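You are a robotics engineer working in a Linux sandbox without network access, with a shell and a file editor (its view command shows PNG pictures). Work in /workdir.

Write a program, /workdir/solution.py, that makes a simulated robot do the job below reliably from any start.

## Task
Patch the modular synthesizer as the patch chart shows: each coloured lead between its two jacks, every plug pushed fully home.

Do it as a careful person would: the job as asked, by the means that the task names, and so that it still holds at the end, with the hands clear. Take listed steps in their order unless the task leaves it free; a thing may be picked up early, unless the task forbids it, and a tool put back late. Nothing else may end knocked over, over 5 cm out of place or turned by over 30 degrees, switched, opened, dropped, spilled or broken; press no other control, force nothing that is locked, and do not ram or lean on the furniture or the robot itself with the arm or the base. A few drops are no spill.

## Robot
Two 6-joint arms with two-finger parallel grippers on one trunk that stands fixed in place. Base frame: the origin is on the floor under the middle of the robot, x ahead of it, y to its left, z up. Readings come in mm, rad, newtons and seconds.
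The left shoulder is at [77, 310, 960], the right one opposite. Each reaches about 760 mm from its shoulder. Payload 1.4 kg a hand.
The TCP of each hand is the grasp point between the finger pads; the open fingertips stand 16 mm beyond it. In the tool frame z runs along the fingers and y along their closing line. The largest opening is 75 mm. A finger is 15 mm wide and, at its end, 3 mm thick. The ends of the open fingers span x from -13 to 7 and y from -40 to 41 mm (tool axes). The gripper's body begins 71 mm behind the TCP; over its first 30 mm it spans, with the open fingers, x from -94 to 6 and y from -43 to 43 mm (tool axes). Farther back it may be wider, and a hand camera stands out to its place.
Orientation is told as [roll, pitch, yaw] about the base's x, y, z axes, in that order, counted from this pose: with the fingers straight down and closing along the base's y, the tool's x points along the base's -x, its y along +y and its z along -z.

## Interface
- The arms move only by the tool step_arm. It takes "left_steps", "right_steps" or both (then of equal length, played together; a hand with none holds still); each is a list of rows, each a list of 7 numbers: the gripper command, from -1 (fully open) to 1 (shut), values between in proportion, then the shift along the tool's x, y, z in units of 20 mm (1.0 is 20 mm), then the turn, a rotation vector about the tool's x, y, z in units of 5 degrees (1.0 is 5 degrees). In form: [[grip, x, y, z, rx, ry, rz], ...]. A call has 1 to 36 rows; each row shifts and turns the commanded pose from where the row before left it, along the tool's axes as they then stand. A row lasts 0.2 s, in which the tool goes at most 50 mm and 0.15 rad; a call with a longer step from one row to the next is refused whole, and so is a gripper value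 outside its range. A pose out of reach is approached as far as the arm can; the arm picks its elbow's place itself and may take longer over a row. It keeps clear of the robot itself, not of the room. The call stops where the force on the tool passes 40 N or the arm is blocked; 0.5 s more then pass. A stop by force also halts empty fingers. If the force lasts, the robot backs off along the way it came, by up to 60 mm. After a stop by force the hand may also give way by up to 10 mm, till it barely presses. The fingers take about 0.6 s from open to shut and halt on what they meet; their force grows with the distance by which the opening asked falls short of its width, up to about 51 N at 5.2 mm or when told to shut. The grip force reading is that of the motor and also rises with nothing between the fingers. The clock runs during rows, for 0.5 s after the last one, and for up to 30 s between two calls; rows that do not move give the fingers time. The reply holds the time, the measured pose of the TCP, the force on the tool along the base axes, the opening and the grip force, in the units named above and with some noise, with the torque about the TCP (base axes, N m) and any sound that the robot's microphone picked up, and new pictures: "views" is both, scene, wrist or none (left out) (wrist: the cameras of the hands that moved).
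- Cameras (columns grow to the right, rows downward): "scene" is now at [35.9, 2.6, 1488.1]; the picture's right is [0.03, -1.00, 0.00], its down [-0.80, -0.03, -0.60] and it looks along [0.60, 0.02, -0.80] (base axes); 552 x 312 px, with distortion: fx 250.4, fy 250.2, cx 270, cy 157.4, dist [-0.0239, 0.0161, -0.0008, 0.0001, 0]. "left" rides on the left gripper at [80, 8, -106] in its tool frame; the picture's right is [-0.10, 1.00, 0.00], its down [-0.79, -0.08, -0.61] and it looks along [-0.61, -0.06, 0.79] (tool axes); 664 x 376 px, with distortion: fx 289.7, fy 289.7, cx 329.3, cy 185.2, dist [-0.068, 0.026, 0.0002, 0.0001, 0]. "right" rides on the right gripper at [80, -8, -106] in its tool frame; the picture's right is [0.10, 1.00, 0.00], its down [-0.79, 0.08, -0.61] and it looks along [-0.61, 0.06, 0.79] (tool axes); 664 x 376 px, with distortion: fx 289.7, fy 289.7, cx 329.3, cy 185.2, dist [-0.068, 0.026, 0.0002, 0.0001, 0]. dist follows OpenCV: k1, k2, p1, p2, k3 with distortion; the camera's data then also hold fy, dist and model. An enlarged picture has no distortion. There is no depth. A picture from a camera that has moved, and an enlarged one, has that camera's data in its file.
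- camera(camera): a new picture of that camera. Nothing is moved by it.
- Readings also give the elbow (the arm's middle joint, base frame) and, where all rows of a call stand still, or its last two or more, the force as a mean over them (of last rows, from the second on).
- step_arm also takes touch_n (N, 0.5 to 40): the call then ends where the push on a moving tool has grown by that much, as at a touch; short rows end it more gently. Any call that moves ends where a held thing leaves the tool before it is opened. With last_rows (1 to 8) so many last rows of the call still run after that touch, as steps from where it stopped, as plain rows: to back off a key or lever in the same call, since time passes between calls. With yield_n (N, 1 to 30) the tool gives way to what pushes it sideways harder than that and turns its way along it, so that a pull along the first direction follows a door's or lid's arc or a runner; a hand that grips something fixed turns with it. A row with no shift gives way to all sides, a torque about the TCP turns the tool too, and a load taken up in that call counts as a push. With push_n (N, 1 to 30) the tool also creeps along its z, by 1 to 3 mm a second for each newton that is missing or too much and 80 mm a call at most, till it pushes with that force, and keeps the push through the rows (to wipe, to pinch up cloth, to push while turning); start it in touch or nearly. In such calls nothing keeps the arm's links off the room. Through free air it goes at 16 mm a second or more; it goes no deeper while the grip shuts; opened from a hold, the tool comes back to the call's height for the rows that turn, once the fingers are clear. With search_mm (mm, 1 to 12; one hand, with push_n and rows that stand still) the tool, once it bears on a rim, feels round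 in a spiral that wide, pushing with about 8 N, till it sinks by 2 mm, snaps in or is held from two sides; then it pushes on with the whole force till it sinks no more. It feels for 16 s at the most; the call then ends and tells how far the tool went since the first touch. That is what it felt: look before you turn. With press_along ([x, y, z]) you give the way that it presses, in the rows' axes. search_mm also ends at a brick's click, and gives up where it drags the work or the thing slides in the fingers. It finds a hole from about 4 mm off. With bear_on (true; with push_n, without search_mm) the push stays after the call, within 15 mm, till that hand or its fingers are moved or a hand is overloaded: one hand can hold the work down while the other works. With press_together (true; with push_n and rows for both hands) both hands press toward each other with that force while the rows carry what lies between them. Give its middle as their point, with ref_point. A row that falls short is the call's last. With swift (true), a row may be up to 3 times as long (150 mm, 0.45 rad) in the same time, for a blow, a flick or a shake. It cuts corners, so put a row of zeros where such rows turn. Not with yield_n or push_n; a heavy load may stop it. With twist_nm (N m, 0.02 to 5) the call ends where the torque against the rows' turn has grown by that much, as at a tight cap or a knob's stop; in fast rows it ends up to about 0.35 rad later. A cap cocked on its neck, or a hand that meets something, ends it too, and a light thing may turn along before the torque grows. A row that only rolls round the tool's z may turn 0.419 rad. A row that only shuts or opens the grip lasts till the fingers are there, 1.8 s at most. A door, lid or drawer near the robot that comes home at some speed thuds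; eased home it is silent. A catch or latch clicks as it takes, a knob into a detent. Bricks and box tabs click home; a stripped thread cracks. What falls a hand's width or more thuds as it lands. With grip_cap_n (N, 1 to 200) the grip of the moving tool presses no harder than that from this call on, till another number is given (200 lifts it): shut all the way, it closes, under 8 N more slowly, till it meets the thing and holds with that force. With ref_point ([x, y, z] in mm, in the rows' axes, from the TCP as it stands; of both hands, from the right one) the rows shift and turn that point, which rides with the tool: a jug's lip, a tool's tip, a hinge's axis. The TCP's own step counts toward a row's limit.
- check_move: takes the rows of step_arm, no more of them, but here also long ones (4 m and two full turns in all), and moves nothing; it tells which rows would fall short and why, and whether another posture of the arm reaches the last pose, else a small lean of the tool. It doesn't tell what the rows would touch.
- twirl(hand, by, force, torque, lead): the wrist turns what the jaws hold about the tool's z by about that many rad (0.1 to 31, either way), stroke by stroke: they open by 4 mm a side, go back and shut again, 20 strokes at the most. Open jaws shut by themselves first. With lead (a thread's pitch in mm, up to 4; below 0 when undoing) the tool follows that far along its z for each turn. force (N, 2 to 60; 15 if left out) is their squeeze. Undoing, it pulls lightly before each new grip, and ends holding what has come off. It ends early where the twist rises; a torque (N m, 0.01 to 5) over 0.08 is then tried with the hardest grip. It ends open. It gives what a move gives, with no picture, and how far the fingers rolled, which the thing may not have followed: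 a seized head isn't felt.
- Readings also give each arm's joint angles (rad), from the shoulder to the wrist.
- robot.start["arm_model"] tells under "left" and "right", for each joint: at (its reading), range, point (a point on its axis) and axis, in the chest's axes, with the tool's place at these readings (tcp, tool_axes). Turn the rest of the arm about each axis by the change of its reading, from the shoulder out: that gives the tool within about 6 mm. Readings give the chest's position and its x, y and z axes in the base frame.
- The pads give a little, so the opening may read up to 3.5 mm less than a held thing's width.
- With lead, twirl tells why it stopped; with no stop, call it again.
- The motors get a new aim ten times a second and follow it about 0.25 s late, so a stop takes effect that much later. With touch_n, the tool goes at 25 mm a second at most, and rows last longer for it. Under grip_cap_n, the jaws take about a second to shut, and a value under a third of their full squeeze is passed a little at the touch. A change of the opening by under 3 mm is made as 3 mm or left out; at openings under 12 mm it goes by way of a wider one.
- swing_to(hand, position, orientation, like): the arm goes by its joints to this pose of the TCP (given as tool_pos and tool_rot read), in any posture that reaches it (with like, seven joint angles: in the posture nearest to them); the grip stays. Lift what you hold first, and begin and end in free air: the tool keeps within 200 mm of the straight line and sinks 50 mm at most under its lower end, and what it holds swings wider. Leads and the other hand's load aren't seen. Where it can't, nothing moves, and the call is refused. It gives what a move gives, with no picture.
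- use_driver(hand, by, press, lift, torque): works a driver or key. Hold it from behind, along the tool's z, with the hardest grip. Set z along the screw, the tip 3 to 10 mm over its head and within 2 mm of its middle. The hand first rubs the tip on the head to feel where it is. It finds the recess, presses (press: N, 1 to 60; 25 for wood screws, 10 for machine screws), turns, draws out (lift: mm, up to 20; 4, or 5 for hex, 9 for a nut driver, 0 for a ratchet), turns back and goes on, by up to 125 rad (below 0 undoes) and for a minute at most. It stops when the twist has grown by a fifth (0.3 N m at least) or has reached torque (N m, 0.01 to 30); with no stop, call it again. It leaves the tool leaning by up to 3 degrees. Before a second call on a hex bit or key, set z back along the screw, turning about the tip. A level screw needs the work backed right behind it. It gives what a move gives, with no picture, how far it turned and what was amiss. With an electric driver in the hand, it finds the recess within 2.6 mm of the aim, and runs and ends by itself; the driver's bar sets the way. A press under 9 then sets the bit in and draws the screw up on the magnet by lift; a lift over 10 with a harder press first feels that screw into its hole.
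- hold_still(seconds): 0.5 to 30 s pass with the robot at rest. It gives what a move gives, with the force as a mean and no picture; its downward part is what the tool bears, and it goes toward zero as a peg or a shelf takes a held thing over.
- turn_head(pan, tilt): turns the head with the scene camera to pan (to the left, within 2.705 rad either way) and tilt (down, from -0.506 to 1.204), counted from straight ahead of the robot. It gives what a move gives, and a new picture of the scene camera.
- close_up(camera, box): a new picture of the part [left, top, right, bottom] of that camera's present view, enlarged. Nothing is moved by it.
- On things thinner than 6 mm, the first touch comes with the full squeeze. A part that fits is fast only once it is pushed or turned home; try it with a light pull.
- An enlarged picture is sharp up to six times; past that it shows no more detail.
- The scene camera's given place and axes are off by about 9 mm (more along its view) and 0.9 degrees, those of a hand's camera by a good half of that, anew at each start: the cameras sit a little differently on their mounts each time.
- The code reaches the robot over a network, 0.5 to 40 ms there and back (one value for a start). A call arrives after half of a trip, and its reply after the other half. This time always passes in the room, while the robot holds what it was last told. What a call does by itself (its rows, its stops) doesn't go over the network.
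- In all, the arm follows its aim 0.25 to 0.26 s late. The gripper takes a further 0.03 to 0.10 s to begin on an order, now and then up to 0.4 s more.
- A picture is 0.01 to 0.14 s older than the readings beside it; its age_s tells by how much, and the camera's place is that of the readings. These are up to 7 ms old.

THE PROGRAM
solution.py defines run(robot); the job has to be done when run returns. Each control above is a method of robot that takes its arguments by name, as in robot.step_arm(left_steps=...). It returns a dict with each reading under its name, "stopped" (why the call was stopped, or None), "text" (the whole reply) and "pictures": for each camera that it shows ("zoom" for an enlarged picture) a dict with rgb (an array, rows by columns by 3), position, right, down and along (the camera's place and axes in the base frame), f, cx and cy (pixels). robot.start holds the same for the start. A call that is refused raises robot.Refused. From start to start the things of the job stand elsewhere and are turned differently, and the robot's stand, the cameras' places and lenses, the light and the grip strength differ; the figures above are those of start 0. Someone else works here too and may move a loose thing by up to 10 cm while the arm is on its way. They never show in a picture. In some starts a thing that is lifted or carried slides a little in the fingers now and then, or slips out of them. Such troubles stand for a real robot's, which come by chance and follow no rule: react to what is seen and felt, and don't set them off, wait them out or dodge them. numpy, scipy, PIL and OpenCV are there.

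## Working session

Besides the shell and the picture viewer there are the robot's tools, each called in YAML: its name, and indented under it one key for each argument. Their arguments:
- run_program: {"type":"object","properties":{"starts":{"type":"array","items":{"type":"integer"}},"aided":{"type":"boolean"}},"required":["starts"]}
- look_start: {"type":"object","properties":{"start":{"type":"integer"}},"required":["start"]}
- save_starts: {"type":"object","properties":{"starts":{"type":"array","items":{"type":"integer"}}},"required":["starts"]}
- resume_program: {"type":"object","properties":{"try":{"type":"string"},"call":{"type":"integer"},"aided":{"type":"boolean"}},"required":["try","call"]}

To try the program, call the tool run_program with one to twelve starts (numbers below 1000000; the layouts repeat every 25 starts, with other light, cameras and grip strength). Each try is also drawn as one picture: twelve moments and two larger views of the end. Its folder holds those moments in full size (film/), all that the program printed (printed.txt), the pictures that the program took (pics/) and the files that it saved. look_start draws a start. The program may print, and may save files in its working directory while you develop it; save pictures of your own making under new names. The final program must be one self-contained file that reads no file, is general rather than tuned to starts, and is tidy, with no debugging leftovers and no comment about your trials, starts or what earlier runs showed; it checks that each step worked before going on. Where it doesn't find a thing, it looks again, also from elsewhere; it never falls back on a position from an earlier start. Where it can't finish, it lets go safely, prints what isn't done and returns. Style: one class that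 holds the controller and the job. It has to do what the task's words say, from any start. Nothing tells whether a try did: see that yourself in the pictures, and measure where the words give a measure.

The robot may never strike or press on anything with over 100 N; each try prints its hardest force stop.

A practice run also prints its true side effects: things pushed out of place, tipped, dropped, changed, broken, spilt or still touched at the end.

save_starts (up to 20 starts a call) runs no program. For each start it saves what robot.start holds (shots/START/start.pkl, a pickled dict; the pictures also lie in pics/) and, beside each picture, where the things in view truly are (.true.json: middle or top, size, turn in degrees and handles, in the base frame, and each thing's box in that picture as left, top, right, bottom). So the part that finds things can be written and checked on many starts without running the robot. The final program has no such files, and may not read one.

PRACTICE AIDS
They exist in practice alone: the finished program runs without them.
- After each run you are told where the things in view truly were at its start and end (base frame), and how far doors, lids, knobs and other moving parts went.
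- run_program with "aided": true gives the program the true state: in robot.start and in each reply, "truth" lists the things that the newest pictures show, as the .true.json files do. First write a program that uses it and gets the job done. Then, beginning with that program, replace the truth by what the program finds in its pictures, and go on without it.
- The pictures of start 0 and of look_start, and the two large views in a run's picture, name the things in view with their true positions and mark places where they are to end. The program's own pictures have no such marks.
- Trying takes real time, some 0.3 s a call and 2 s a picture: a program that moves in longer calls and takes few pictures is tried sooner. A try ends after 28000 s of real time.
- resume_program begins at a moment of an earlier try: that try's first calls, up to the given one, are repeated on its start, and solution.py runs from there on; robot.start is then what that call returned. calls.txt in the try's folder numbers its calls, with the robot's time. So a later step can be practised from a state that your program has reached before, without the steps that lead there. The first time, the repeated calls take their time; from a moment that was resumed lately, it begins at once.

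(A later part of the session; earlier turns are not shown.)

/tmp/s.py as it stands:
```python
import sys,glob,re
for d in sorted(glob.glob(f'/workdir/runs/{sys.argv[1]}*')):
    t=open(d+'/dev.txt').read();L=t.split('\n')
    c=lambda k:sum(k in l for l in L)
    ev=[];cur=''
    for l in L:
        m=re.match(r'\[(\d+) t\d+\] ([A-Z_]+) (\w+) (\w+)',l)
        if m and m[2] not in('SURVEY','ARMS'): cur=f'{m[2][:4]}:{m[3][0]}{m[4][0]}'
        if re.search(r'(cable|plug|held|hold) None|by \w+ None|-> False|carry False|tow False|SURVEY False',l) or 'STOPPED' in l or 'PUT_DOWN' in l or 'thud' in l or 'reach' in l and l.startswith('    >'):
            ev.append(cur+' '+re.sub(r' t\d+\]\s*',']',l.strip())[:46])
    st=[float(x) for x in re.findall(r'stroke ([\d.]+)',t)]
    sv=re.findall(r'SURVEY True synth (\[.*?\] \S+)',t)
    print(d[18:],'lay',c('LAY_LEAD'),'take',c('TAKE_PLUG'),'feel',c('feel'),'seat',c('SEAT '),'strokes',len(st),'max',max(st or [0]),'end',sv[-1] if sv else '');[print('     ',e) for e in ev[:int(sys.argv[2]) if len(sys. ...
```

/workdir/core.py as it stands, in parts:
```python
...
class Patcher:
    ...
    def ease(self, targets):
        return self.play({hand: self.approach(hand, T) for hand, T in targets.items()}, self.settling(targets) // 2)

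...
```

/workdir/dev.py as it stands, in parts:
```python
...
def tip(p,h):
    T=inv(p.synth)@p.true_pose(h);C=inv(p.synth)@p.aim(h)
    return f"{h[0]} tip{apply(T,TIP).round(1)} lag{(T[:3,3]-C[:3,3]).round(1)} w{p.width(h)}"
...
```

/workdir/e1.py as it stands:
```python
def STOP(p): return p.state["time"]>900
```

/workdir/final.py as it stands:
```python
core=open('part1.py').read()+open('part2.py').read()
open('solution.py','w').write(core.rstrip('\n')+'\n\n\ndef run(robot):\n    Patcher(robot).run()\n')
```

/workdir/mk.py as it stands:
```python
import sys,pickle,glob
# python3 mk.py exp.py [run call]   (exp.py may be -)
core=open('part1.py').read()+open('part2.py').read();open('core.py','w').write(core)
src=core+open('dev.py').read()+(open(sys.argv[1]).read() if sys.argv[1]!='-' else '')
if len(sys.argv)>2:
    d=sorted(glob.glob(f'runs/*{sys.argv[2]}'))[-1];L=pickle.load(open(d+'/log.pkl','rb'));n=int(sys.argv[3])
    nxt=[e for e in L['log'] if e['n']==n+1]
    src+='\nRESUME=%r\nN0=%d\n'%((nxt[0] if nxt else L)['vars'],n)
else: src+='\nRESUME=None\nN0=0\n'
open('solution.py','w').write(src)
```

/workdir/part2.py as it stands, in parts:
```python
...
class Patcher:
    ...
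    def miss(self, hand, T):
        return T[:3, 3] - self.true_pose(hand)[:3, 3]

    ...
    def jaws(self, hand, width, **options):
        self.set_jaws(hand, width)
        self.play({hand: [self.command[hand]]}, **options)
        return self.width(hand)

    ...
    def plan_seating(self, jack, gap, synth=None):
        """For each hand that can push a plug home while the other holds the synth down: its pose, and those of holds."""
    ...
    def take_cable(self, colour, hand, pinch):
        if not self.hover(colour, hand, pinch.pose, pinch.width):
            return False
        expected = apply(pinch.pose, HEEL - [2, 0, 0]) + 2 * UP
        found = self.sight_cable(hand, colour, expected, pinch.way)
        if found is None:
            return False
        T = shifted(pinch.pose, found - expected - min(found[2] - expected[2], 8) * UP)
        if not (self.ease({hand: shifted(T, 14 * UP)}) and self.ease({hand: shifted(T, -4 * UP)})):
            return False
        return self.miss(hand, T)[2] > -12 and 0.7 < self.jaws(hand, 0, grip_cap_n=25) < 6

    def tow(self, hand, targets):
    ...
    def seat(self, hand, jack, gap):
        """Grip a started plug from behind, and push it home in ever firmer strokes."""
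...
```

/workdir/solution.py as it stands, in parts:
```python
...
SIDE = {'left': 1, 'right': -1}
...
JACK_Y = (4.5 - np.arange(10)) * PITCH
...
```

run_program:
  starts: [300,302,303,305,308,309,311,315,317,318,322,323]

```text
start 300: the program ran to its end; ended at 487 s after 361 calls; force stops 0; side effects: none; picture: runs/042_start300/film.png
truly, at the start (base frame, mm): red patch lead middle [625.0, 25.0, 752.0]; patch plug middle [710.0, 47.0, 755.0], turned -90.0 degrees; patch plug middle [710.0, 3.0, 755.0], turned -90.0 degrees; yellow patch lead middle [625.0, 115.0, 752.0]; patch plug middle [710.0, 137.0, 755.0], turned -90.0 degrees; patch plug middle [710.0, 93.0, 755.0], turned -90.0 degrees; green patch lead middle [625.0, -155.0, 752.0]; patch plug middle [710.0, -133.0, 755.0], turned -90.0 degrees; patch plug middle [710.0, -177.0, 755.0], turned -90.0 degrees; blue patch lead middle [625.0, -65.0, 752.0]; patch plug middle [710.0, -43.0, 755.0], turned -90.0 degrees; patch plug middle [710.0, -87.0, 755.0], turned -90.0 degrees; modular synthesizer middle [492.0, -20.0, 791.0], turned -90.0 degrees; synthesizer work board middle [535.0, -20.0, 744.0], turned -90.0 degrees
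truly, at the end (base frame, mm): red patch lead middle [374.0, 44.0, 789.0]; patch plug middle [438.0, 127.0, 783.0], turned 92.0 degrees; patch plug middle [441.0, -37.0, 783.0], turned 90.0 degrees; yellow patch lead middle [358.0, 75.0, 773.0]; patch plug middle [438.0, 94.0, 783.0], turned 92.0 degrees; patch plug middle [440.0, 61.0, 783.0], turned 90.0 degrees; green patch lead middle [369.0, -54.0, 776.0]; patch plug middle [441.0, -5.0, 783.0], turned 92.0 degrees; patch plug middle [442.0, -104.0, 783.0], turned 90.0 degrees; blue patch lead middle [364.0, -105.0, 778.0]; patch plug middle [442.0, -71.0, 783.0], turned 91.0 degrees; patch plug middle [442.0, -137.0, 783.0], turned 90.0 degrees
seated {0, 1, 2, 4, 5, 6, 7, 8} []

start 302: the program ran to its end; ended at 471 s after 353 calls; force stops 1, the hardest at 40 N; side effects: none; picture: runs/042_start302/film.png
truly, at the start (base frame, mm): red patch lead middle [625.0, 25.0, 752.0]; patch plug middle [710.0, 47.0, 755.0], turned -90.0 degrees; patch plug middle [710.0, 3.0, 755.0], turned -90.0 degrees; yellow patch lead middle [625.0, 115.0, 752.0]; patch plug middle [710.0, 137.0, 755.0], turned -90.0 degrees; patch plug middle [710.0, 93.0, 755.0], turned -90.0 degrees; green patch lead middle [625.0, -155.0, 752.0]; patch plug middle [710.0, -133.0, 755.0], turned -90.0 degrees; patch plug middle [710.0, -177.0, 755.0], turned -90.0 degrees; blue patch lead middle [625.0, -65.0, 752.0]; patch plug middle [710.0, -43.0, 755.0], turned -90.0 degrees; patch plug middle [710.0, -87.0, 755.0], turned -90.0 degrees; modular synthesizer middle [492.0, -20.0, 791.0], turned -90.0 degrees; synthesizer work board middle [535.0, -20.0, 744.0], turned -90.0 degrees
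truly, at the end (base frame, mm): red patch lead middle [372.0, 45.0, 786.0]; patch plug middle [438.0, 128.0, 783.0], turned 91.0 degrees; patch plug middle [439.0, -37.0, 783.0], turned 90.0 degrees; yellow patch lead middle [354.0, 75.0, 775.0]; patch plug middle [439.0, 62.0, 783.0], turned 90.0 degrees; patch plug middle [439.0, 95.0, 783.0], turned 90.0 degrees; green patch lead middle [366.0, -53.0, 775.0]; patch plug middle [439.0, -4.0, 783.0], turned 91.0 degrees; patch plug middle [439.0, -103.0, 783.0], turned 89.0 degrees; blue patch lead middle [361.0, -104.0, 778.0]; patch plug middle [439.0, -70.0, 783.0], turned 91.0 degrees; patch plug middle [439.0, -136.0, 783.0], turned 89.0 degrees
seated {0, 1, 2, 4, 5, 6, 7, 8} []

start 303: the program ran to its end; ended at 459 s after 336 calls; force stops 0; side effects: none; picture: runs/042_start303/film.png
truly, at the start (base frame, mm): red patch lead middle [625.0, 25.0, 752.0]; patch plug middle [710.0, 47.0, 755.0], turned -90.0 degrees; patch plug middle [710.0, 3.0, 755.0], turned -90.0 degrees; yellow patch lead middle [625.0, 115.0, 752.0]; patch plug middle [710.0, 137.0, 755.0], turned -90.0 degrees; patch plug middle [710.0, 93.0, 755.0], turned -90.0 degrees; green patch lead middle [625.0, -155.0, 752.0]; patch plug middle [710.0, -133.0, 755.0], turned -90.0 degrees; patch plug middle [710.0, -177.0, 755.0], turned -90.0 degrees; blue patch lead middle [625.0, -65.0, 752.0]; patch plug middle [710.0, -43.0, 755.0], turned -90.0 degrees; patch plug middle [710.0, -87.0, 755.0], turned -90.0 degrees; modular synthesizer middle [492.0, -20.0, 791.0], turned -90.0 degrees; synthesizer work board middle [535.0, -20.0, 744.0], turned -90.0 degrees
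truly, at the end (base frame, mm): red patch lead middle [372.0, 46.0, 786.0]; patch plug middle [439.0, 128.0, 783.0], turned 91.0 degrees; patch plug middle [439.0, -36.0, 783.0], turned 89.0 degrees; yellow patch lead middle [354.0, 76.0, 775.0]; patch plug middle [438.0, 63.0, 783.0], turned 90.0 degrees; patch plug middle [439.0, 96.0, 783.0], turned 90.0 degrees; green patch lead middle [365.0, -52.0, 775.0]; patch plug middle [439.0, -4.0, 783.0], turned 91.0 degrees; patch plug middle [438.0, -102.0, 783.0], turned 89.0 degrees; blue patch lead middle [360.0, -103.0, 779.0]; patch plug middle [438.0, -69.0, 783.0], turned 91.0 degrees; patch plug middle [438.0, -135.0, 783.0], turned 89.0 degrees
seated {0, 1, 2, 4, 5, 6, 7, 8} []

start 305: the program ran to its end; ended at 481 s after 351 calls; force stops 1, the hardest at 40 N; side effects: none; picture: runs/042_start305/film.png
truly, at the start (base frame, mm): red patch lead middle [625.0, 25.0, 752.0]; patch plug middle [710.0, 47.0, 755.0], turned -90.0 degrees; patch plug middle [710.0, 3.0, 755.0], turned -90.0 degrees; yellow patch lead middle [625.0, 115.0, 752.0]; patch plug middle [710.0, 137.0, 755.0], turned -90.0 degrees; patch plug middle [710.0, 93.0, 755.0], turned -90.0 degrees; green patch lead middle [625.0, -155.0, 752.0]; patch plug middle [710.0, -133.0, 755.0], turned -90.0 degrees; patch plug middle [710.0, -177.0, 755.0], turned -90.0 degrees; blue patch lead middle [625.0, -65.0, 752.0]; patch plug middle [710.0, -43.0, 755.0], turned -90.0 degrees; patch plug middle [710.0, -87.0, 755.0], turned -90.0 degrees; modular synthesizer middle [492.0, -20.0, 791.0], turned -90.0 degrees; synthesizer work board middle [535.0, -20.0, 744.0], turned -90.0 degrees
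truly, at the end (base frame, mm): red patch lead middle [375.0, 40.0, 786.0]; patch plug middle [438.0, 124.0, 783.0], turned 93.0 degrees; patch plug middle [445.0, -40.0, 783.0], turned 92.0 degrees; yellow patch lead middle [356.0, 68.0, 775.0]; patch plug middle [441.0, 59.0, 783.0], turned 92.0 degrees; patch plug middle [440.0, 92.0, 783.0], turned 92.0 degrees; green patch lead middle [372.0, -58.0, 775.0]; patch plug middle [444.0, -7.0, 783.0], turned 93.0 degrees; patch plug middle [447.0, -106.0, 783.0], turned 91.0 degrees; blue patch lead middle [369.0, -110.0, 778.0]; patch plug middle [445.0, -73.0, 783.0], turned 93.0 degrees; patch plug middle [449.0, -139.0, 783.0], turned 91.0 degrees
seated {0, 1, 2, 4, 5, 6, 7, 8} []

start 308: the program ran to its end; ended at 487 s after 363 calls; force stops 0; side effects: none; picture: runs/042_start308/film.png
truly, at the start (base frame, mm): red patch lead middle [625.0, 25.0, 752.0]; patch plug middle [710.0, 47.0, 755.0], turned -90.0 degrees; patch plug middle [710.0, 3.0, 755.0], turned -90.0 degrees; yellow patch lead middle [625.0, 115.0, 752.0]; patch plug middle [710.0, 93.0, 755.0], turned -90.0 degrees; green patch lead middle [625.0, -155.0, 752.0]; patch plug middle [710.0, -133.0, 755.0], turned -90.0 degrees; patch plug middle [710.0, -177.0, 755.0], turned -90.0 degrees; blue patch lead middle [625.0, -65.0, 752.0]; patch plug middle [710.0, -43.0, 755.0], turned -90.0 degrees; patch plug middle [710.0, -87.0, 755.0], turned -90.0 degrees; modular synthesizer middle [492.0, -20.0, 791.0], turned -90.0 degrees; synthesizer work board middle [535.0, -20.0, 744.0], turned -90.0 degrees
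truly, at the end (base frame, mm): red patch lead middle [376.0, 53.0, 784.0]; patch plug middle [448.0, 131.0, 783.0], turned 89.0 degrees; patch plug middle [443.0, -34.0, 783.0], turned 87.0 degrees; yellow patch lead middle [367.0, 61.0, 776.0]; patch plug middle [446.0, 65.0, 783.0], turned 89.0 degrees; patch plug middle [447.0, 97.0, 783.0], turned 89.0 degrees; green patch lead middle [370.0, -47.0, 774.0]; patch plug middle [444.0, -1.0, 783.0], turned 89.0 degrees; patch plug middle [441.0, -100.0, 783.0], turned 87.0 degrees; blue patch lead middle [363.0, -98.0, 778.0]; patch plug middle [442.0, -67.0, 783.0], turned 88.0 degrees; patch plug middle [440.0, -133.0, 783.0], turned 87.0 degrees
seated {0, 1, 2, 4, 5, 6, 7, 8} []

start 309: the program ran to its end; ended at 467 s after 350 calls; force stops 0; side effects: none; picture: runs/042_start309/film.png
truly, at the start (base frame, mm): red patch lead middle [625.0, 25.0, 752.0]; patch plug middle [710.0, 47.0, 755.0], turned -90.0 degrees; patch plug middle [710.0, 3.0, 755.0], turned -90.0 degrees; yellow patch lead middle [625.0, 115.0, 752.0]; patch plug middle [710.0, 137.0, 755.0], turned -90.0 degrees; green patch lead middle [625.0, -155.0, 752.0]; patch plug middle [710.0, -133.0, 755.0], turned -90.0 degrees; patch plug middle [710.0, -177.0, 755.0], turned -90.0 degrees; blue patch lead middle [625.0, -65.0, 752.0]; patch plug middle [710.0, -43.0, 755.0], turned -90.0 degrees; patch plug middle [710.0, -87.0, 755.0], turned -90.0 degrees; modular synthesizer middle [492.0, -20.0, 791.0], turned -90.0 degrees; synthesizer work board middle [535.0, -20.0, 744.0], turned -90.0 degrees
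truly, at the end (base frame, mm): red patch lead middle [371.0, 48.0, 782.0]; patch plug middle [438.0, 128.0, 783.0], turned 91.0 degrees; patch plug middle [439.0, -36.0, 783.0], turned 90.0 degrees; yellow patch lead middle [361.0, 53.0, 779.0]; patch plug middle [439.0, 63.0, 783.0], turned 90.0 degrees; patch plug middle [439.0, 95.0, 783.0], turned 91.0 degrees; green patch lead middle [366.0, -52.0, 774.0]; patch plug middle [439.0, -4.0, 783.0], turned 91.0 degrees; patch plug middle [439.0, -102.0, 783.0], turned 89.0 degrees; blue patch lead middle [361.0, -103.0, 778.0]; patch plug middle [438.0, -70.0, 783.0], turned 91.0 degrees; patch plug middle [439.0, -135.0, 783.0], turned 89.0 degrees
seated {0, 1, 2, 4, 5, 6, 7, 8} []

start 311: the program ran to its end; ended at 454 s after 336 calls; force stops 0; side effects: none; picture: runs/042_start311/film.png
truly, at the start (base frame, mm): red patch lead middle [625.0, 25.0, 752.0]; patch plug middle [710.0, 47.0, 755.0], turned -90.0 degrees; patch plug middle [710.0, 3.0, 755.0], turned -90.0 degrees; yellow patch lead middle [625.0, 115.0, 752.0]; patch plug middle [710.0, 137.0, 755.0], turned -90.0 degrees; patch plug middle [710.0, 93.0, 755.0], turned -90.0 degrees; green patch lead middle [625.0, -155.0, 752.0]; patch plug middle [710.0, -133.0, 755.0], turned -90.0 degrees; patch plug middle [710.0, -177.0, 755.0], turned -90.0 degrees; blue patch lead middle [625.0, -65.0, 752.0]; patch plug middle [710.0, -43.0, 755.0], turned -90.0 degrees; patch plug middle [710.0, -87.0, 755.0], turned -90.0 degrees; modular synthesizer middle [492.0, -20.0, 791.0], turned -90.0 degrees; synthesizer work board middle [535.0, -20.0, 744.0], turned -90.0 degrees
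truly, at the end (base frame, mm): red patch lead middle [373.0, 46.0, 786.0]; patch plug middle [439.0, 128.0, 783.0], turned 91.0 degrees; patch plug middle [439.0, -37.0, 783.0], turned 90.0 degrees; yellow patch lead middle [355.0, 75.0, 775.0]; patch plug middle [439.0, 62.0, 783.0], turned 90.0 degrees; patch plug middle [439.0, 95.0, 783.0], turned 90.0 degrees; green patch lead middle [366.0, -52.0, 775.0]; patch plug middle [439.0, -4.0, 783.0], turned 91.0 degrees; patch plug middle [439.0, -102.0, 783.0], turned 89.0 degrees; blue patch lead middle [361.0, -103.0, 778.0]; patch plug middle [439.0, -70.0, 783.0], turned 91.0 degrees; patch plug middle [439.0, -135.0, 783.0], turned 89.0 degrees
seated {0, 1, 2, 4, 5, 6, 7, 8} []

start 315: the program ran to its end; ended at 552 s after 412 calls; force stops 1, the hardest at 40 N; side effects: none; picture: runs/042_start315/film.png
truly, at the start (base frame, mm): red patch lead middle [625.0, 75.0, 752.0]; patch plug middle [710.0, 97.0, 755.0], turned -90.0 degrees; patch plug middle [710.0, 53.0, 755.0], turned -90.0 degrees; yellow patch lead middle [625.0, 165.0, 752.0]; patch plug middle [710.0, 187.0, 755.0], turned -90.0 degrees; patch plug middle [710.0, 143.0, 755.0], turned -90.0 degrees; green patch lead middle [625.0, -105.0, 752.0]; patch plug middle [710.0, -83.0, 755.0], turned -90.0 degrees; patch plug middle [710.0, -127.0, 755.0], turned -90.0 degrees; blue patch lead middle [625.0, -15.0, 752.0]; patch plug middle [710.0, 7.0, 755.0], turned -90.0 degrees; patch plug middle [710.0, -37.0, 755.0], turned -90.0 degrees; modular synthesizer middle [492.0, 30.0, 791.0], turned -90.0 degrees; synthesizer work board middle [535.0, 30.0, 744.0], turned -90.0 degrees
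truly, at the end (base frame, mm): red patch lead middle [373.0, 96.0, 786.0]; patch plug middle [440.0, 178.0, 783.0], turned 91.0 degrees; patch plug middle [439.0, 14.0, 783.0], turned 90.0 degrees; yellow patch lead middle [355.0, 125.0, 775.0]; patch plug middle [439.0, 113.0, 783.0], turned 90.0 degrees; patch plug middle [440.0, 146.0, 783.0], turned 90.0 degrees; green patch lead middle [366.0, -2.0, 775.0]; patch plug middle [439.0, 46.0, 783.0], turned 91.0 degrees; patch plug middle [439.0, -52.0, 783.0], turned 89.0 degrees; blue patch lead middle [361.0, -53.0, 779.0]; patch plug middle [439.0, -20.0, 783.0], turned 91.0 degrees; patch plug middle [439.0, -85.0, 783.0], turned 89.0 degrees
seated {0, 1, 2, 4, 5, 6, 7, 8} []

start 317: the program ran to its end; ended at 459 s after 339 calls; force stops 0; side effects: none; picture: runs/042_start317/film.png
truly, at the start (base frame, mm): red patch lead middle [625.0, 75.0, 752.0]; patch plug middle [710.0, 97.0, 755.0], turned -90.0 degrees; patch plug middle [710.0, 53.0, 755.0], turned -90.0 degrees; yellow patch lead middle [625.0, 165.0, 752.0]; patch plug middle [710.0, 187.0, 755.0], turned -90.0 degrees; patch plug middle [710.0, 143.0, 755.0], turned -90.0 degrees; green patch lead middle [625.0, -105.0, 752.0]; patch plug middle [710.0, -83.0, 755.0], turned -90.0 degrees; patch plug middle [710.0, -127.0, 755.0], turned -90.0 degrees; blue patch lead middle [625.0, -15.0, 752.0]; patch plug middle [710.0, 7.0, 755.0], turned -90.0 degrees; patch plug middle [710.0, -37.0, 755.0], turned -90.0 degrees; modular synthesizer middle [492.0, 30.0, 791.0], turned -90.0 degrees; synthesizer work board middle [535.0, 30.0, 744.0], turned -90.0 degrees
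truly, at the end (base frame, mm): red patch lead middle [373.0, 96.0, 786.0]; patch plug middle [439.0, 178.0, 783.0], turned 91.0 degrees; patch plug middle [439.0, 14.0, 783.0], turned 89.0 degrees; yellow patch lead middle [355.0, 125.0, 775.0]; patch plug middle [439.0, 112.0, 783.0], turned 90.0 degrees; patch plug middle [439.0, 146.0, 783.0], turned 90.0 degrees; green patch lead middle [367.0, -2.0, 775.0]; patch plug middle [439.0, 46.0, 783.0], turned 91.0 degrees; patch plug middle [439.0, -52.0, 783.0], turned 89.0 degrees; blue patch lead middle [361.0, -53.0, 778.0]; patch plug middle [439.0, -20.0, 783.0], turned 90.0 degrees; patch plug middle [439.0, -85.0, 783.0], turned 89.0 degrees
seated {0, 1, 2, 4, 5, 6, 7, 8} []

start 318: the program ran to its end; ended at 478 s after 367 calls; force stops 1, the hardest at 40 N; side effects: none; picture: runs/042_start318/film.png
truly, at the start (base frame, mm): red patch lead middle [625.0, 25.0, 752.0]; patch plug middle [710.0, 47.0, 755.0], turned -90.0 degrees; patch plug middle [710.0, 3.0, 755.0], turned -90.0 degrees; yellow patch lead middle [625.0, 115.0, 752.0]; patch plug middle [710.0, 137.0, 755.0], turned -90.0 degrees; patch plug middle [710.0, 93.0, 755.0], turned -90.0 degrees; green patch lead middle [625.0, -155.0, 752.0]; patch plug middle [710.0, -133.0, 755.0], turned -90.0 degrees; patch plug middle [710.0, -177.0, 755.0], turned -90.0 degrees; blue patch lead middle [625.0, -65.0, 752.0]; patch plug middle [710.0, -43.0, 755.0], turned -90.0 degrees; patch plug middle [710.0, -87.0, 755.0], turned -90.0 degrees; modular synthesizer middle [492.0, -20.0, 791.0], turned -90.0 degrees; synthesizer work board middle [535.0, -20.0, 744.0], turned -90.0 degrees
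truly, at the end (base frame, mm): red patch lead middle [373.0, 46.0, 786.0]; patch plug middle [440.0, 128.0, 783.0], turned 91.0 degrees; patch plug middle [439.0, -36.0, 783.0], turned 89.0 degrees; yellow patch lead middle [355.0, 75.0, 774.0]; patch plug middle [439.0, 63.0, 783.0], turned 90.0 degrees; patch plug middle [439.0, 96.0, 783.0], turned 90.0 degrees; green patch lead middle [366.0, -52.0, 775.0]; patch plug middle [439.0, -4.0, 783.0], turned 91.0 degrees; patch plug middle [439.0, -102.0, 783.0], turned 89.0 degrees; blue patch lead middle [361.0, -103.0, 778.0]; patch plug middle [439.0, -70.0, 783.0], turned 91.0 degrees; patch plug middle [439.0, -135.0, 783.0], turned 89.0 degrees
seated {0, 1, 2, 4, 5, 6, 7, 8} []

start 322: the program ran to its end; ended at 524 s after 375 calls; force stops 0; side effects: none; picture: runs/042_start322/film.png
truly, at the start (base frame, mm): red patch lead middle [625.0, 25.0, 752.0]; patch plug middle [710.0, 47.0, 755.0], turned -90.0 degrees; patch plug middle [710.0, 3.0, 755.0], turned -90.0 degrees; yellow patch lead middle [625.0, 115.0, 752.0]; patch plug middle [710.0, 137.0, 755.0], turned -90.0 degrees; patch plug middle [710.0, 93.0, 755.0], turned -90.0 degrees; green patch lead middle [625.0, -155.0, 752.0]; patch plug middle [710.0, -133.0, 755.0], turned -90.0 degrees; patch plug middle [710.0, -177.0, 755.0], turned -90.0 degrees; blue patch lead middle [625.0, -65.0, 752.0]; patch plug middle [710.0, -43.0, 755.0], turned -90.0 degrees; patch plug middle [710.0, -87.0, 755.0], turned -90.0 degrees; modular synthesizer middle [492.0, -20.0, 791.0], turned -90.0 degrees; synthesizer work board middle [535.0, -20.0, 744.0], turned -90.0 degrees
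truly, at the end (base frame, mm): red patch lead middle [373.0, 47.0, 787.0]; patch plug middle [439.0, 129.0, 783.0], turned 91.0 degrees; patch plug middle [439.0, -35.0, 783.0], turned 88.0 degrees; yellow patch lead middle [355.0, 76.0, 775.0]; patch plug middle [439.0, 63.0, 783.0], turned 90.0 degrees; patch plug middle [440.0, 96.0, 783.0], turned 90.0 degrees; green patch lead middle [366.0, -51.0, 775.0]; patch plug middle [440.0, -3.0, 783.0], turned 90.0 degrees; patch plug middle [438.0, -101.0, 783.0], turned 89.0 degrees; blue patch lead middle [361.0, -101.0, 778.0]; patch plug middle [439.0, -69.0, 783.0], turned 90.0 degrees; patch plug middle [439.0, -135.0, 783.0], turned 89.0 degrees
seated {0, 1, 2, 4, 5, 6, 7, 8} []

start 323: the program ran to its end; ended at 492 s after 376 calls; force stops 0; side effects: none; picture: runs/042_start323/film.png
truly, at the start (base frame, mm): red patch lead middle [625.0, 25.0, 752.0]; patch plug middle [710.0, 47.0, 755.0], turned -90.0 degrees; patch plug middle [710.0, 3.0, 755.0], turned -90.0 degrees; yellow patch lead middle [625.0, 115.0, 752.0]; patch plug middle [710.0, 137.0, 755.0], turned -90.0 degrees; patch plug middle [710.0, 93.0, 755.0], turned -90.0 degrees; green patch lead middle [625.0, -155.0, 752.0]; patch plug middle [710.0, -133.0, 755.0], turned -90.0 degrees; patch plug middle [710.0, -177.0, 755.0], turned -90.0 degrees; blue patch lead middle [625.0, -65.0, 752.0]; patch plug middle [710.0, -43.0, 755.0], turned -90.0 degrees; patch plug middle [710.0, -87.0, 755.0], turned -90.0 degrees; modular synthesizer middle [492.0, -20.0, 791.0], turned -90.0 degrees; synthesizer work board middle [535.0, -20.0, 744.0], turned -90.0 degrees
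truly, at the end (base frame, mm): red patch lead middle [374.0, 46.0, 786.0]; patch plug middle [440.0, 128.0, 783.0], turned 91.0 degrees; patch plug middle [439.0, -36.0, 783.0], turned 90.0 degrees; yellow patch lead middle [355.0, 75.0, 775.0]; patch plug middle [439.0, 63.0, 783.0], turned 90.0 degrees; patch plug middle [440.0, 96.0, 783.0], turned 90.0 degrees; green patch lead middle [366.0, -52.0, 775.0]; patch plug middle [439.0, -4.0, 783.0], turned 91.0 degrees; patch plug middle [439.0, -102.0, 783.0], turned 89.0 degrees; blue patch lead middle [361.0, -103.0, 778.0]; patch plug middle [439.0, -70.0, 783.0], turned 90.0 degrees; patch plug middle [439.0, -135.0, 783.0], turned 89.0 degrees
seated {0, 1, 2, 4, 5, 6, 7, 8} []
```

```bash
cd /workdir; python3 /tmp/s.py 042 10
```

```text
start300 lay 4 take 8 feel 8 seat 8 strokes 21 max 29.0 end [ 2.87 -1.06] 0.9
start302 lay 4 take 8 feel 9 seat 8 strokes 18 max 29.0 end [ 0.89 -0.23] 0.2
      SEAT:r7 STOPPED 67 stopped in row 9 (right hand): the 
start303 lay 4 take 8 feel 8 seat 8 strokes 16 max 23.0 end [0.48 0.35] -0.1
start305 lay 4 take 8 feel 8 seat 8 strokes 21 max 32.0 end [ 6.25 -3.06] 2.1
      SEAT:r6 STOPPED 265 stopped in row 9 (right hand): the
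start308 lay 4 take 8 feel 8 seat 8 strokes 18 max 29.0 end [5.72 2.08] -1.8
start309 lay 5 take 8 feel 8 seat 7 strokes 16 max 26.0 end [0.47 0.25] 0.0
start311 lay 4 take 8 feel 8 seat 8 strokes 17 max 26.0 end [1.02 0.03] -0.1
start315 lay 10 take 8 feel 8 seat 8 strokes 16 max 23.0 end [1.17 0.27] -0.2
      SEAT:r8 STOPPED 267 stopped in row 9 (right hand): the
start317 lay 4 take 8 feel 8 seat 8 strokes 17 max 26.0 end [1.08 0.09] -0.0
start318 lay 4 take 8 feel 10 seat 8 strokes 18 max 26.0 end [1.09 0.25] -0.1
      SEAT:r4 STOPPED 98 stopped in row 7 (right hand): the 
start322 lay 5 take 8 feel 9 seat 9 strokes 21 max 26.0 end [1.32 0.67] -0.4
      SEAT:l0 [246]synth by left None
start323 lay 4 take 8 feel 11 seat 7 strokes 20 max 29.0 end [1.26 0.17] -0.3
```

```bash
cd /workdir && grep -A6 "LAY_LEAD" runs/042_start315/dev.txt | grep "LAY_LEAD\|cable\|jaws 0\|ease.*miss\[.*-[0-9.]*\]" | grep -v "^--" | sed 's/ t[0-9]*\]/]/' | cut -c1-110 | awk '!/ease/ || c++%1==0' | grep -v "tip\[.* 1[0-9]\.[0-9]*\] lag" | head -50; grep -h -A1 "feel" runs/042_start323/dev.txt runs/042_start318/dev.txt | grep -o "pin \[[^]]*\]" | tr '\n' ' '
```

```text
[26] LAY_LEAD yellow left [214.0, 156.0, -2.0, -30.0, 39.0] 42 67.0 0
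[28]   cable [659.95 190.91 755.15]
[30]    ease l tip[215.2 156.2  -1.2] lag[-0.4 -0.6  2.5] w41.8 miss[-1.5 -1.  -4.5]
[31]    jaws 0 l tip[217.2 155.2  -1.1] lag[ 1.6 -1.6  2.7] w2.5
[107] LAY_LEAD green right [214.0, -157.0, -2.0, 30.0, 42.0] 32 67.0 0
[109]   cable [ 658.97 -121.83  755.15]
[111]    ease r tip[ 214.9 -154.2   -1.1] lag[ 0.7 -2.4  7.6] w32.0 miss[-0.9 -0.4 -4.6]
[112]    jaws 0 r tip[ 216.3 -152.7   -1.3] lag[ 2.1 -0.9  7.4] w0.7
[117] LAY_LEAD green right [194.0, -164.0, -2.0, 30.0, 39.0] 32 87.0 0
[119]   cable [ 638.58 -129.54  755.15]
[121]    ease r tip[ 197.1 -161.4   -1.3] lag[ 4.3 -1.1  6.2] w31.7 miss[-3.3 -0.9 -4.4]
[122]    jaws 0 r tip[ 197.3 -159.1   -1.2] lag[4.5 1.1 6.1] w0.4
[127] LAY_LEAD green right [204.0, -158.0, -2.0, 36.0, 42.0] 32 77.0 0
[129]   cable [ 647.44 -123.06  755.15]
[131]    ease r tip[ 202.1 -154.3   -0.8] lag[ 3.3 -3.  10.3] w32.0 miss[ 0.2 -1.3 -4.8]
[132]    jaws 0 r tip[ 203.  -151.6   -1.5] lag[ 4.2 -0.4  9.5] w0.7
[137] LAY_LEAD green right [212.0, -151.0, -2.0, 48.0, 45.0] 32 67.0 0
[139]   cable [ 656.01 -115.39  755.15]
[141]    ease r tip[ 213.2 -146.8   -0.8] lag[ 5.2 -0.5 11.8] w31.7 miss[-2.6 -0.7 -4.5]
[142]    jaws 0 r tip[ 214.8 -146.    -1.1] lag[ 6.8  0.3 11.5] w1.1
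[218] LAY_LEAD red left [202.0, 66.0, -1.0, -54.0, 48.0] 54 77.0 0
[220]   cable [649.9  101.63 755.15]
[222]    ease l tip[205.4  62.7   0. ] lag[ 1.8 -0.8  7.3] w54.0 miss[-3.   2.9 -5.3]
[223]    jaws 0 l tip[207.8  61.9  -0.4] lag[ 4.1 -1.6  6.8] w0.4
[228] LAY_LEAD blue right [202.0, -66.0, -1.0, 54.0, 48.0] 54 77.0 0
[230]   cable [648.91 -30.9  755.15]
[233]    jaws 0 r tip[204.5 -59.7  -0.4] lag[4.2 1.6 8.8] w1.4
[309] LAY_LEAD red left [196.0, 74.0, -2.0, -60.0, 45.0] 32 87.0 0
[311]   cable [642.29 109.15 755.15]
[313]    ease l tip[195.9  74.   -1.1] lag[1.6 1.3 9.3] w32.0 miss[-1.4 -1.3 -4.4]
[314]    jaws 0 l tip[198.1  70.9  -0.5] lag[ 3.6 -1.7  9.7] w0.4
[319] LAY_LEAD red left [214.0, 64.0, -1.0, -54.0, 48.0] 32 67.0 0
[321]   cable [658.32  99.66 759.15]
[323]    ease l tip[215.8  62.5   0.5] lag[ 0.8 -0.7  7.2] w32.0 miss[-4.8  1.1 -5.6]
[324]    jaws 0 l tip[218.2  60.8  -0.4] lag[ 3.1 -2.2  6.3] w0.7
[329] LAY_LEAD red left [205.0, 80.0, -2.0, -54.0, 45.0] 32 87.0 0
[331]   cable [650.2  114.35 755.15]
[333]    ease l tip[205.5  76.5  -0.7] lag[1.7 1.3 7.3] w31.7 miss[-2.8  1.7 -4.8]
[334]    jaws 0 l tip[205.7  75.8  -1.4] lag[1.9 0.6 6.6] w2.5
pin [  4.2 -82.2  29.6] pin [ 2.5 13.  28.6] pin [ 6.  16.6 29.3] pin [ 5.4 81.8 29.8] pin [  1.  117.4  29.2] pin [  5.8 115.   29.1] pin [   3.3 -115.3   29.7] pin [  4.6 -49.   29.7] pin [  0.6 154.3  27.9] pin [  4.3 148.6  28.9] pin [  3.1 -17.4  30. ] pin [  5.2 -82.3  29.7] pin [ 4.7 16.5 29.8] pin [ 5.1 81.9 29.9] pin [  3.8 114.7  29.9] pin [   4.5 -115.2   29.7] pin [  4.2 -52.2  27.2] pin [  6.6 -49.   29.1] pin [  1.2 152.1  27.8] pin [  5.9 147.4  29.6] pin [  5.3 -17.   29.9] 
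```

```bash
cd /workdir && python3 - <<'E'
import glob,re,collections
empty=collections.Counter();pin=collections.Counter()
for d in sorted(glob.glob('runs/0[34]*')):
    try:t=open(d+'/dev.txt').read()
    except: continue
    for m in re.finditer(r'stroke .*\| \w tip.*? w([\d.-]+)',t): empty[m[1]]+=1
    ws=re.findall(r'cable \[.*\n(?:.*ease.*\n)+.*jaws 0 .* w([\d.-]+)',t)
    for w in ws: pin[w]+=1
    if any(float(w)<1.2 for w in ws): print(d[5:],ws)
print(empty,sorted(pin.items()))
E
```

```text
030_start146 ['1.0', '2.6', '2.3', '0.0', '1.7']
030_start22 ['2.2', '1.1', '0.7', '2.2', '2.5']
030_start24 ['2.2', '0.0', '1.0', '2.5', '1.4']
030_start31 ['2.5', '2.2', '2.5', '1.0']
030_start57 ['2.2', '0.8', '2.2', '2.4']
030_start9 ['2.8', '1.8', '0.3', '2.4', '2.4', '2.8']
037_start10 ['2.6', '2.6', '0.6', '1.1', '1.8']
037_start14 ['2.2', '0.7', '0.0', '0.0', '0.0', '0.0', '2.2', '2.4', '2.7']
037_start210 ['2.2', '0.9', '2.5', '2.5']
037_start293 ['2.4', '2.4', '0.0', '0.0', '2.4', '1.2']
039_start301 ['2.2', '2.4', '2.6', '0.6', '1.0']
039_start310 ['0.8', '2.2', '0.7', '2.7', '2.7']
039_start313 ['2.6', '2.3', '0.1', '1.2', '0.8', '3.0']
039_start314 ['2.2', '2.2', '0.3', '1.2', '2.5']
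039_start316 ['2.8', '2.5', '0.0', '1.4', '2.3']
039_start321 ['1.0', '2.5', '2.2', '1.3']
042_start305 ['2.5', '2.2', '2.4', '1.1']
042_start308 ['2.2', '1.0', '2.5', '2.7']
042_start309 ['0.7', '1.0', '2.6', '1.4', '2.3']
042_start311 ['1.1', '1.1', '1.1', '1.1']
042_start315 ['2.5', '0.7', '0.4', '0.7', '1.1', '0.4', '1.4', '0.4', '0.7', '2.5']
042_start317 ['2.1', '1.0', '2.1', '2.1']
042_start318 ['2.2', '0.9', '2.6', '2.2']
042_start322 ['2.2', '2.4', '0.0', '1.1', '2.6']
Counter({'0.0': 881, '0.7': 5, '0.6': 3}) [('0.0', 10), ('0.1', 1), ('0.3', 2), ('0.4', 3), ('0.6', 2), ('0.7', 7), ('0.8', 3), ('0.9', 2), ('1.0', 8), ('1.1', 9), ('1.2', 3), ('1.3', 3), ('1.4', 7), ('1.5', 2), ('1.6', 3), ('1.7', 1), ('1.8', 4), ('1.9', 2), ('2.0', 5), ('2.1', 8), ('2.2', 27), ('2.3', 15), ('2.4', 25), ('2.5', 32), ('2.6', 20), ('2.7', 5), ('2.8', 7), ('2.9', 1), ('3.0', 2)]
```

```bash
cd /workdir && python3 - <<'E'
s=open('part2.py').read()
old="""        return self.miss(hand, T)[2] > -12 and 0.7 < self.jaws(hand, 0, grip_cap_n=25) < 6
"""
new="""        thinnest = 0.7 if self.tries[colour] <= 3 else 0.2
        return self.miss(hand, T)[2] > -12 and thinnest < self.jaws(hand, 0, grip_cap_n=25) < 6
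"""
assert s.count(old)==1;open('part2.py','w').write(s.replace(old,new))
E
awk 'length>125{print FILENAME":"FNR": "$0}' part1.py part2.py
```

```text
part2.py:856:                     for hand in sorted(self.plan_seating(jack, self.gaps[jack]), key=lambda hand: -SIDE[hand] * JACK_Y[jack]):
part2.py:865:                 plans = [(colour, *min(found, key=lambda plan: plan[0])) for colour in group for found in [planner(colour)] if found]
```

```bash
cd /workdir && python3 - <<'E'
s=open('part2.py').read()
def rep(old,new):
    global s
    assert s.count(old)==1,old
    s=s.replace(old,new)
rep("""                    for hand in sorted(self.plan_seating(jack, self.gaps[jack]), key=lambda hand: -SIDE[hand] * JACK_Y[jack]):
                        self.tries[colour] += 1
                        self.seat(hand, jack, max(self.gaps[jack], 0))
                        return True
""","""                    hands = self.plan_seating(jack, self.gaps[jack])
                    if hands:
                        self.tries[colour] += 1
                        self.seat(max(hands, key=lambda hand: SIDE[hand] * JACK_Y[jack]), jack, max(self.gaps[jack], 0))
                        return True
""")
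rep("""                plans = [(colour, *min(found, key=lambda plan: plan[0])) for colour in group for found in [planner(colour)] if found]
""","""                found = {colour: planner(colour) for colour in group}
                plans = [(colour, *min(ways, key=lambda way: way[0])) for colour, ways in found.items() if ways]
""")
open('part2.py','w').write(s)
E
python3 mk.py e1.py; for s in 1 6; do python3 mock.py 007_start$s | grep "!!!\|Error\|^{" | grep -v "in synth" | cut -c1-200; done; python3 final.py; cp solution.py old/final_b.py; grep -n "open(\|truth\|pickle\|imwrite\|print(" solution.py
```

```text
{2: 0, 1: 0, 7: 0, 4: 0, 0: 0, 5: 0, 8: 0, 6: 0} {0, 1, 2, 4, 5, 6, 7, 8} 433.1999999999987 268
{2: 0, 1: 0, 7: 0, 4: 0, 0: 0, 5: 0, 8: 0, 6: 0} {0, 1, 2, 4, 5, 6, 7, 8} 432.79999999999876 268
1447:            print('Not done:', trouble)
1451:                    print(f'Not done: the {colour} plug is not home in jack {jack + 1} from the left')
```

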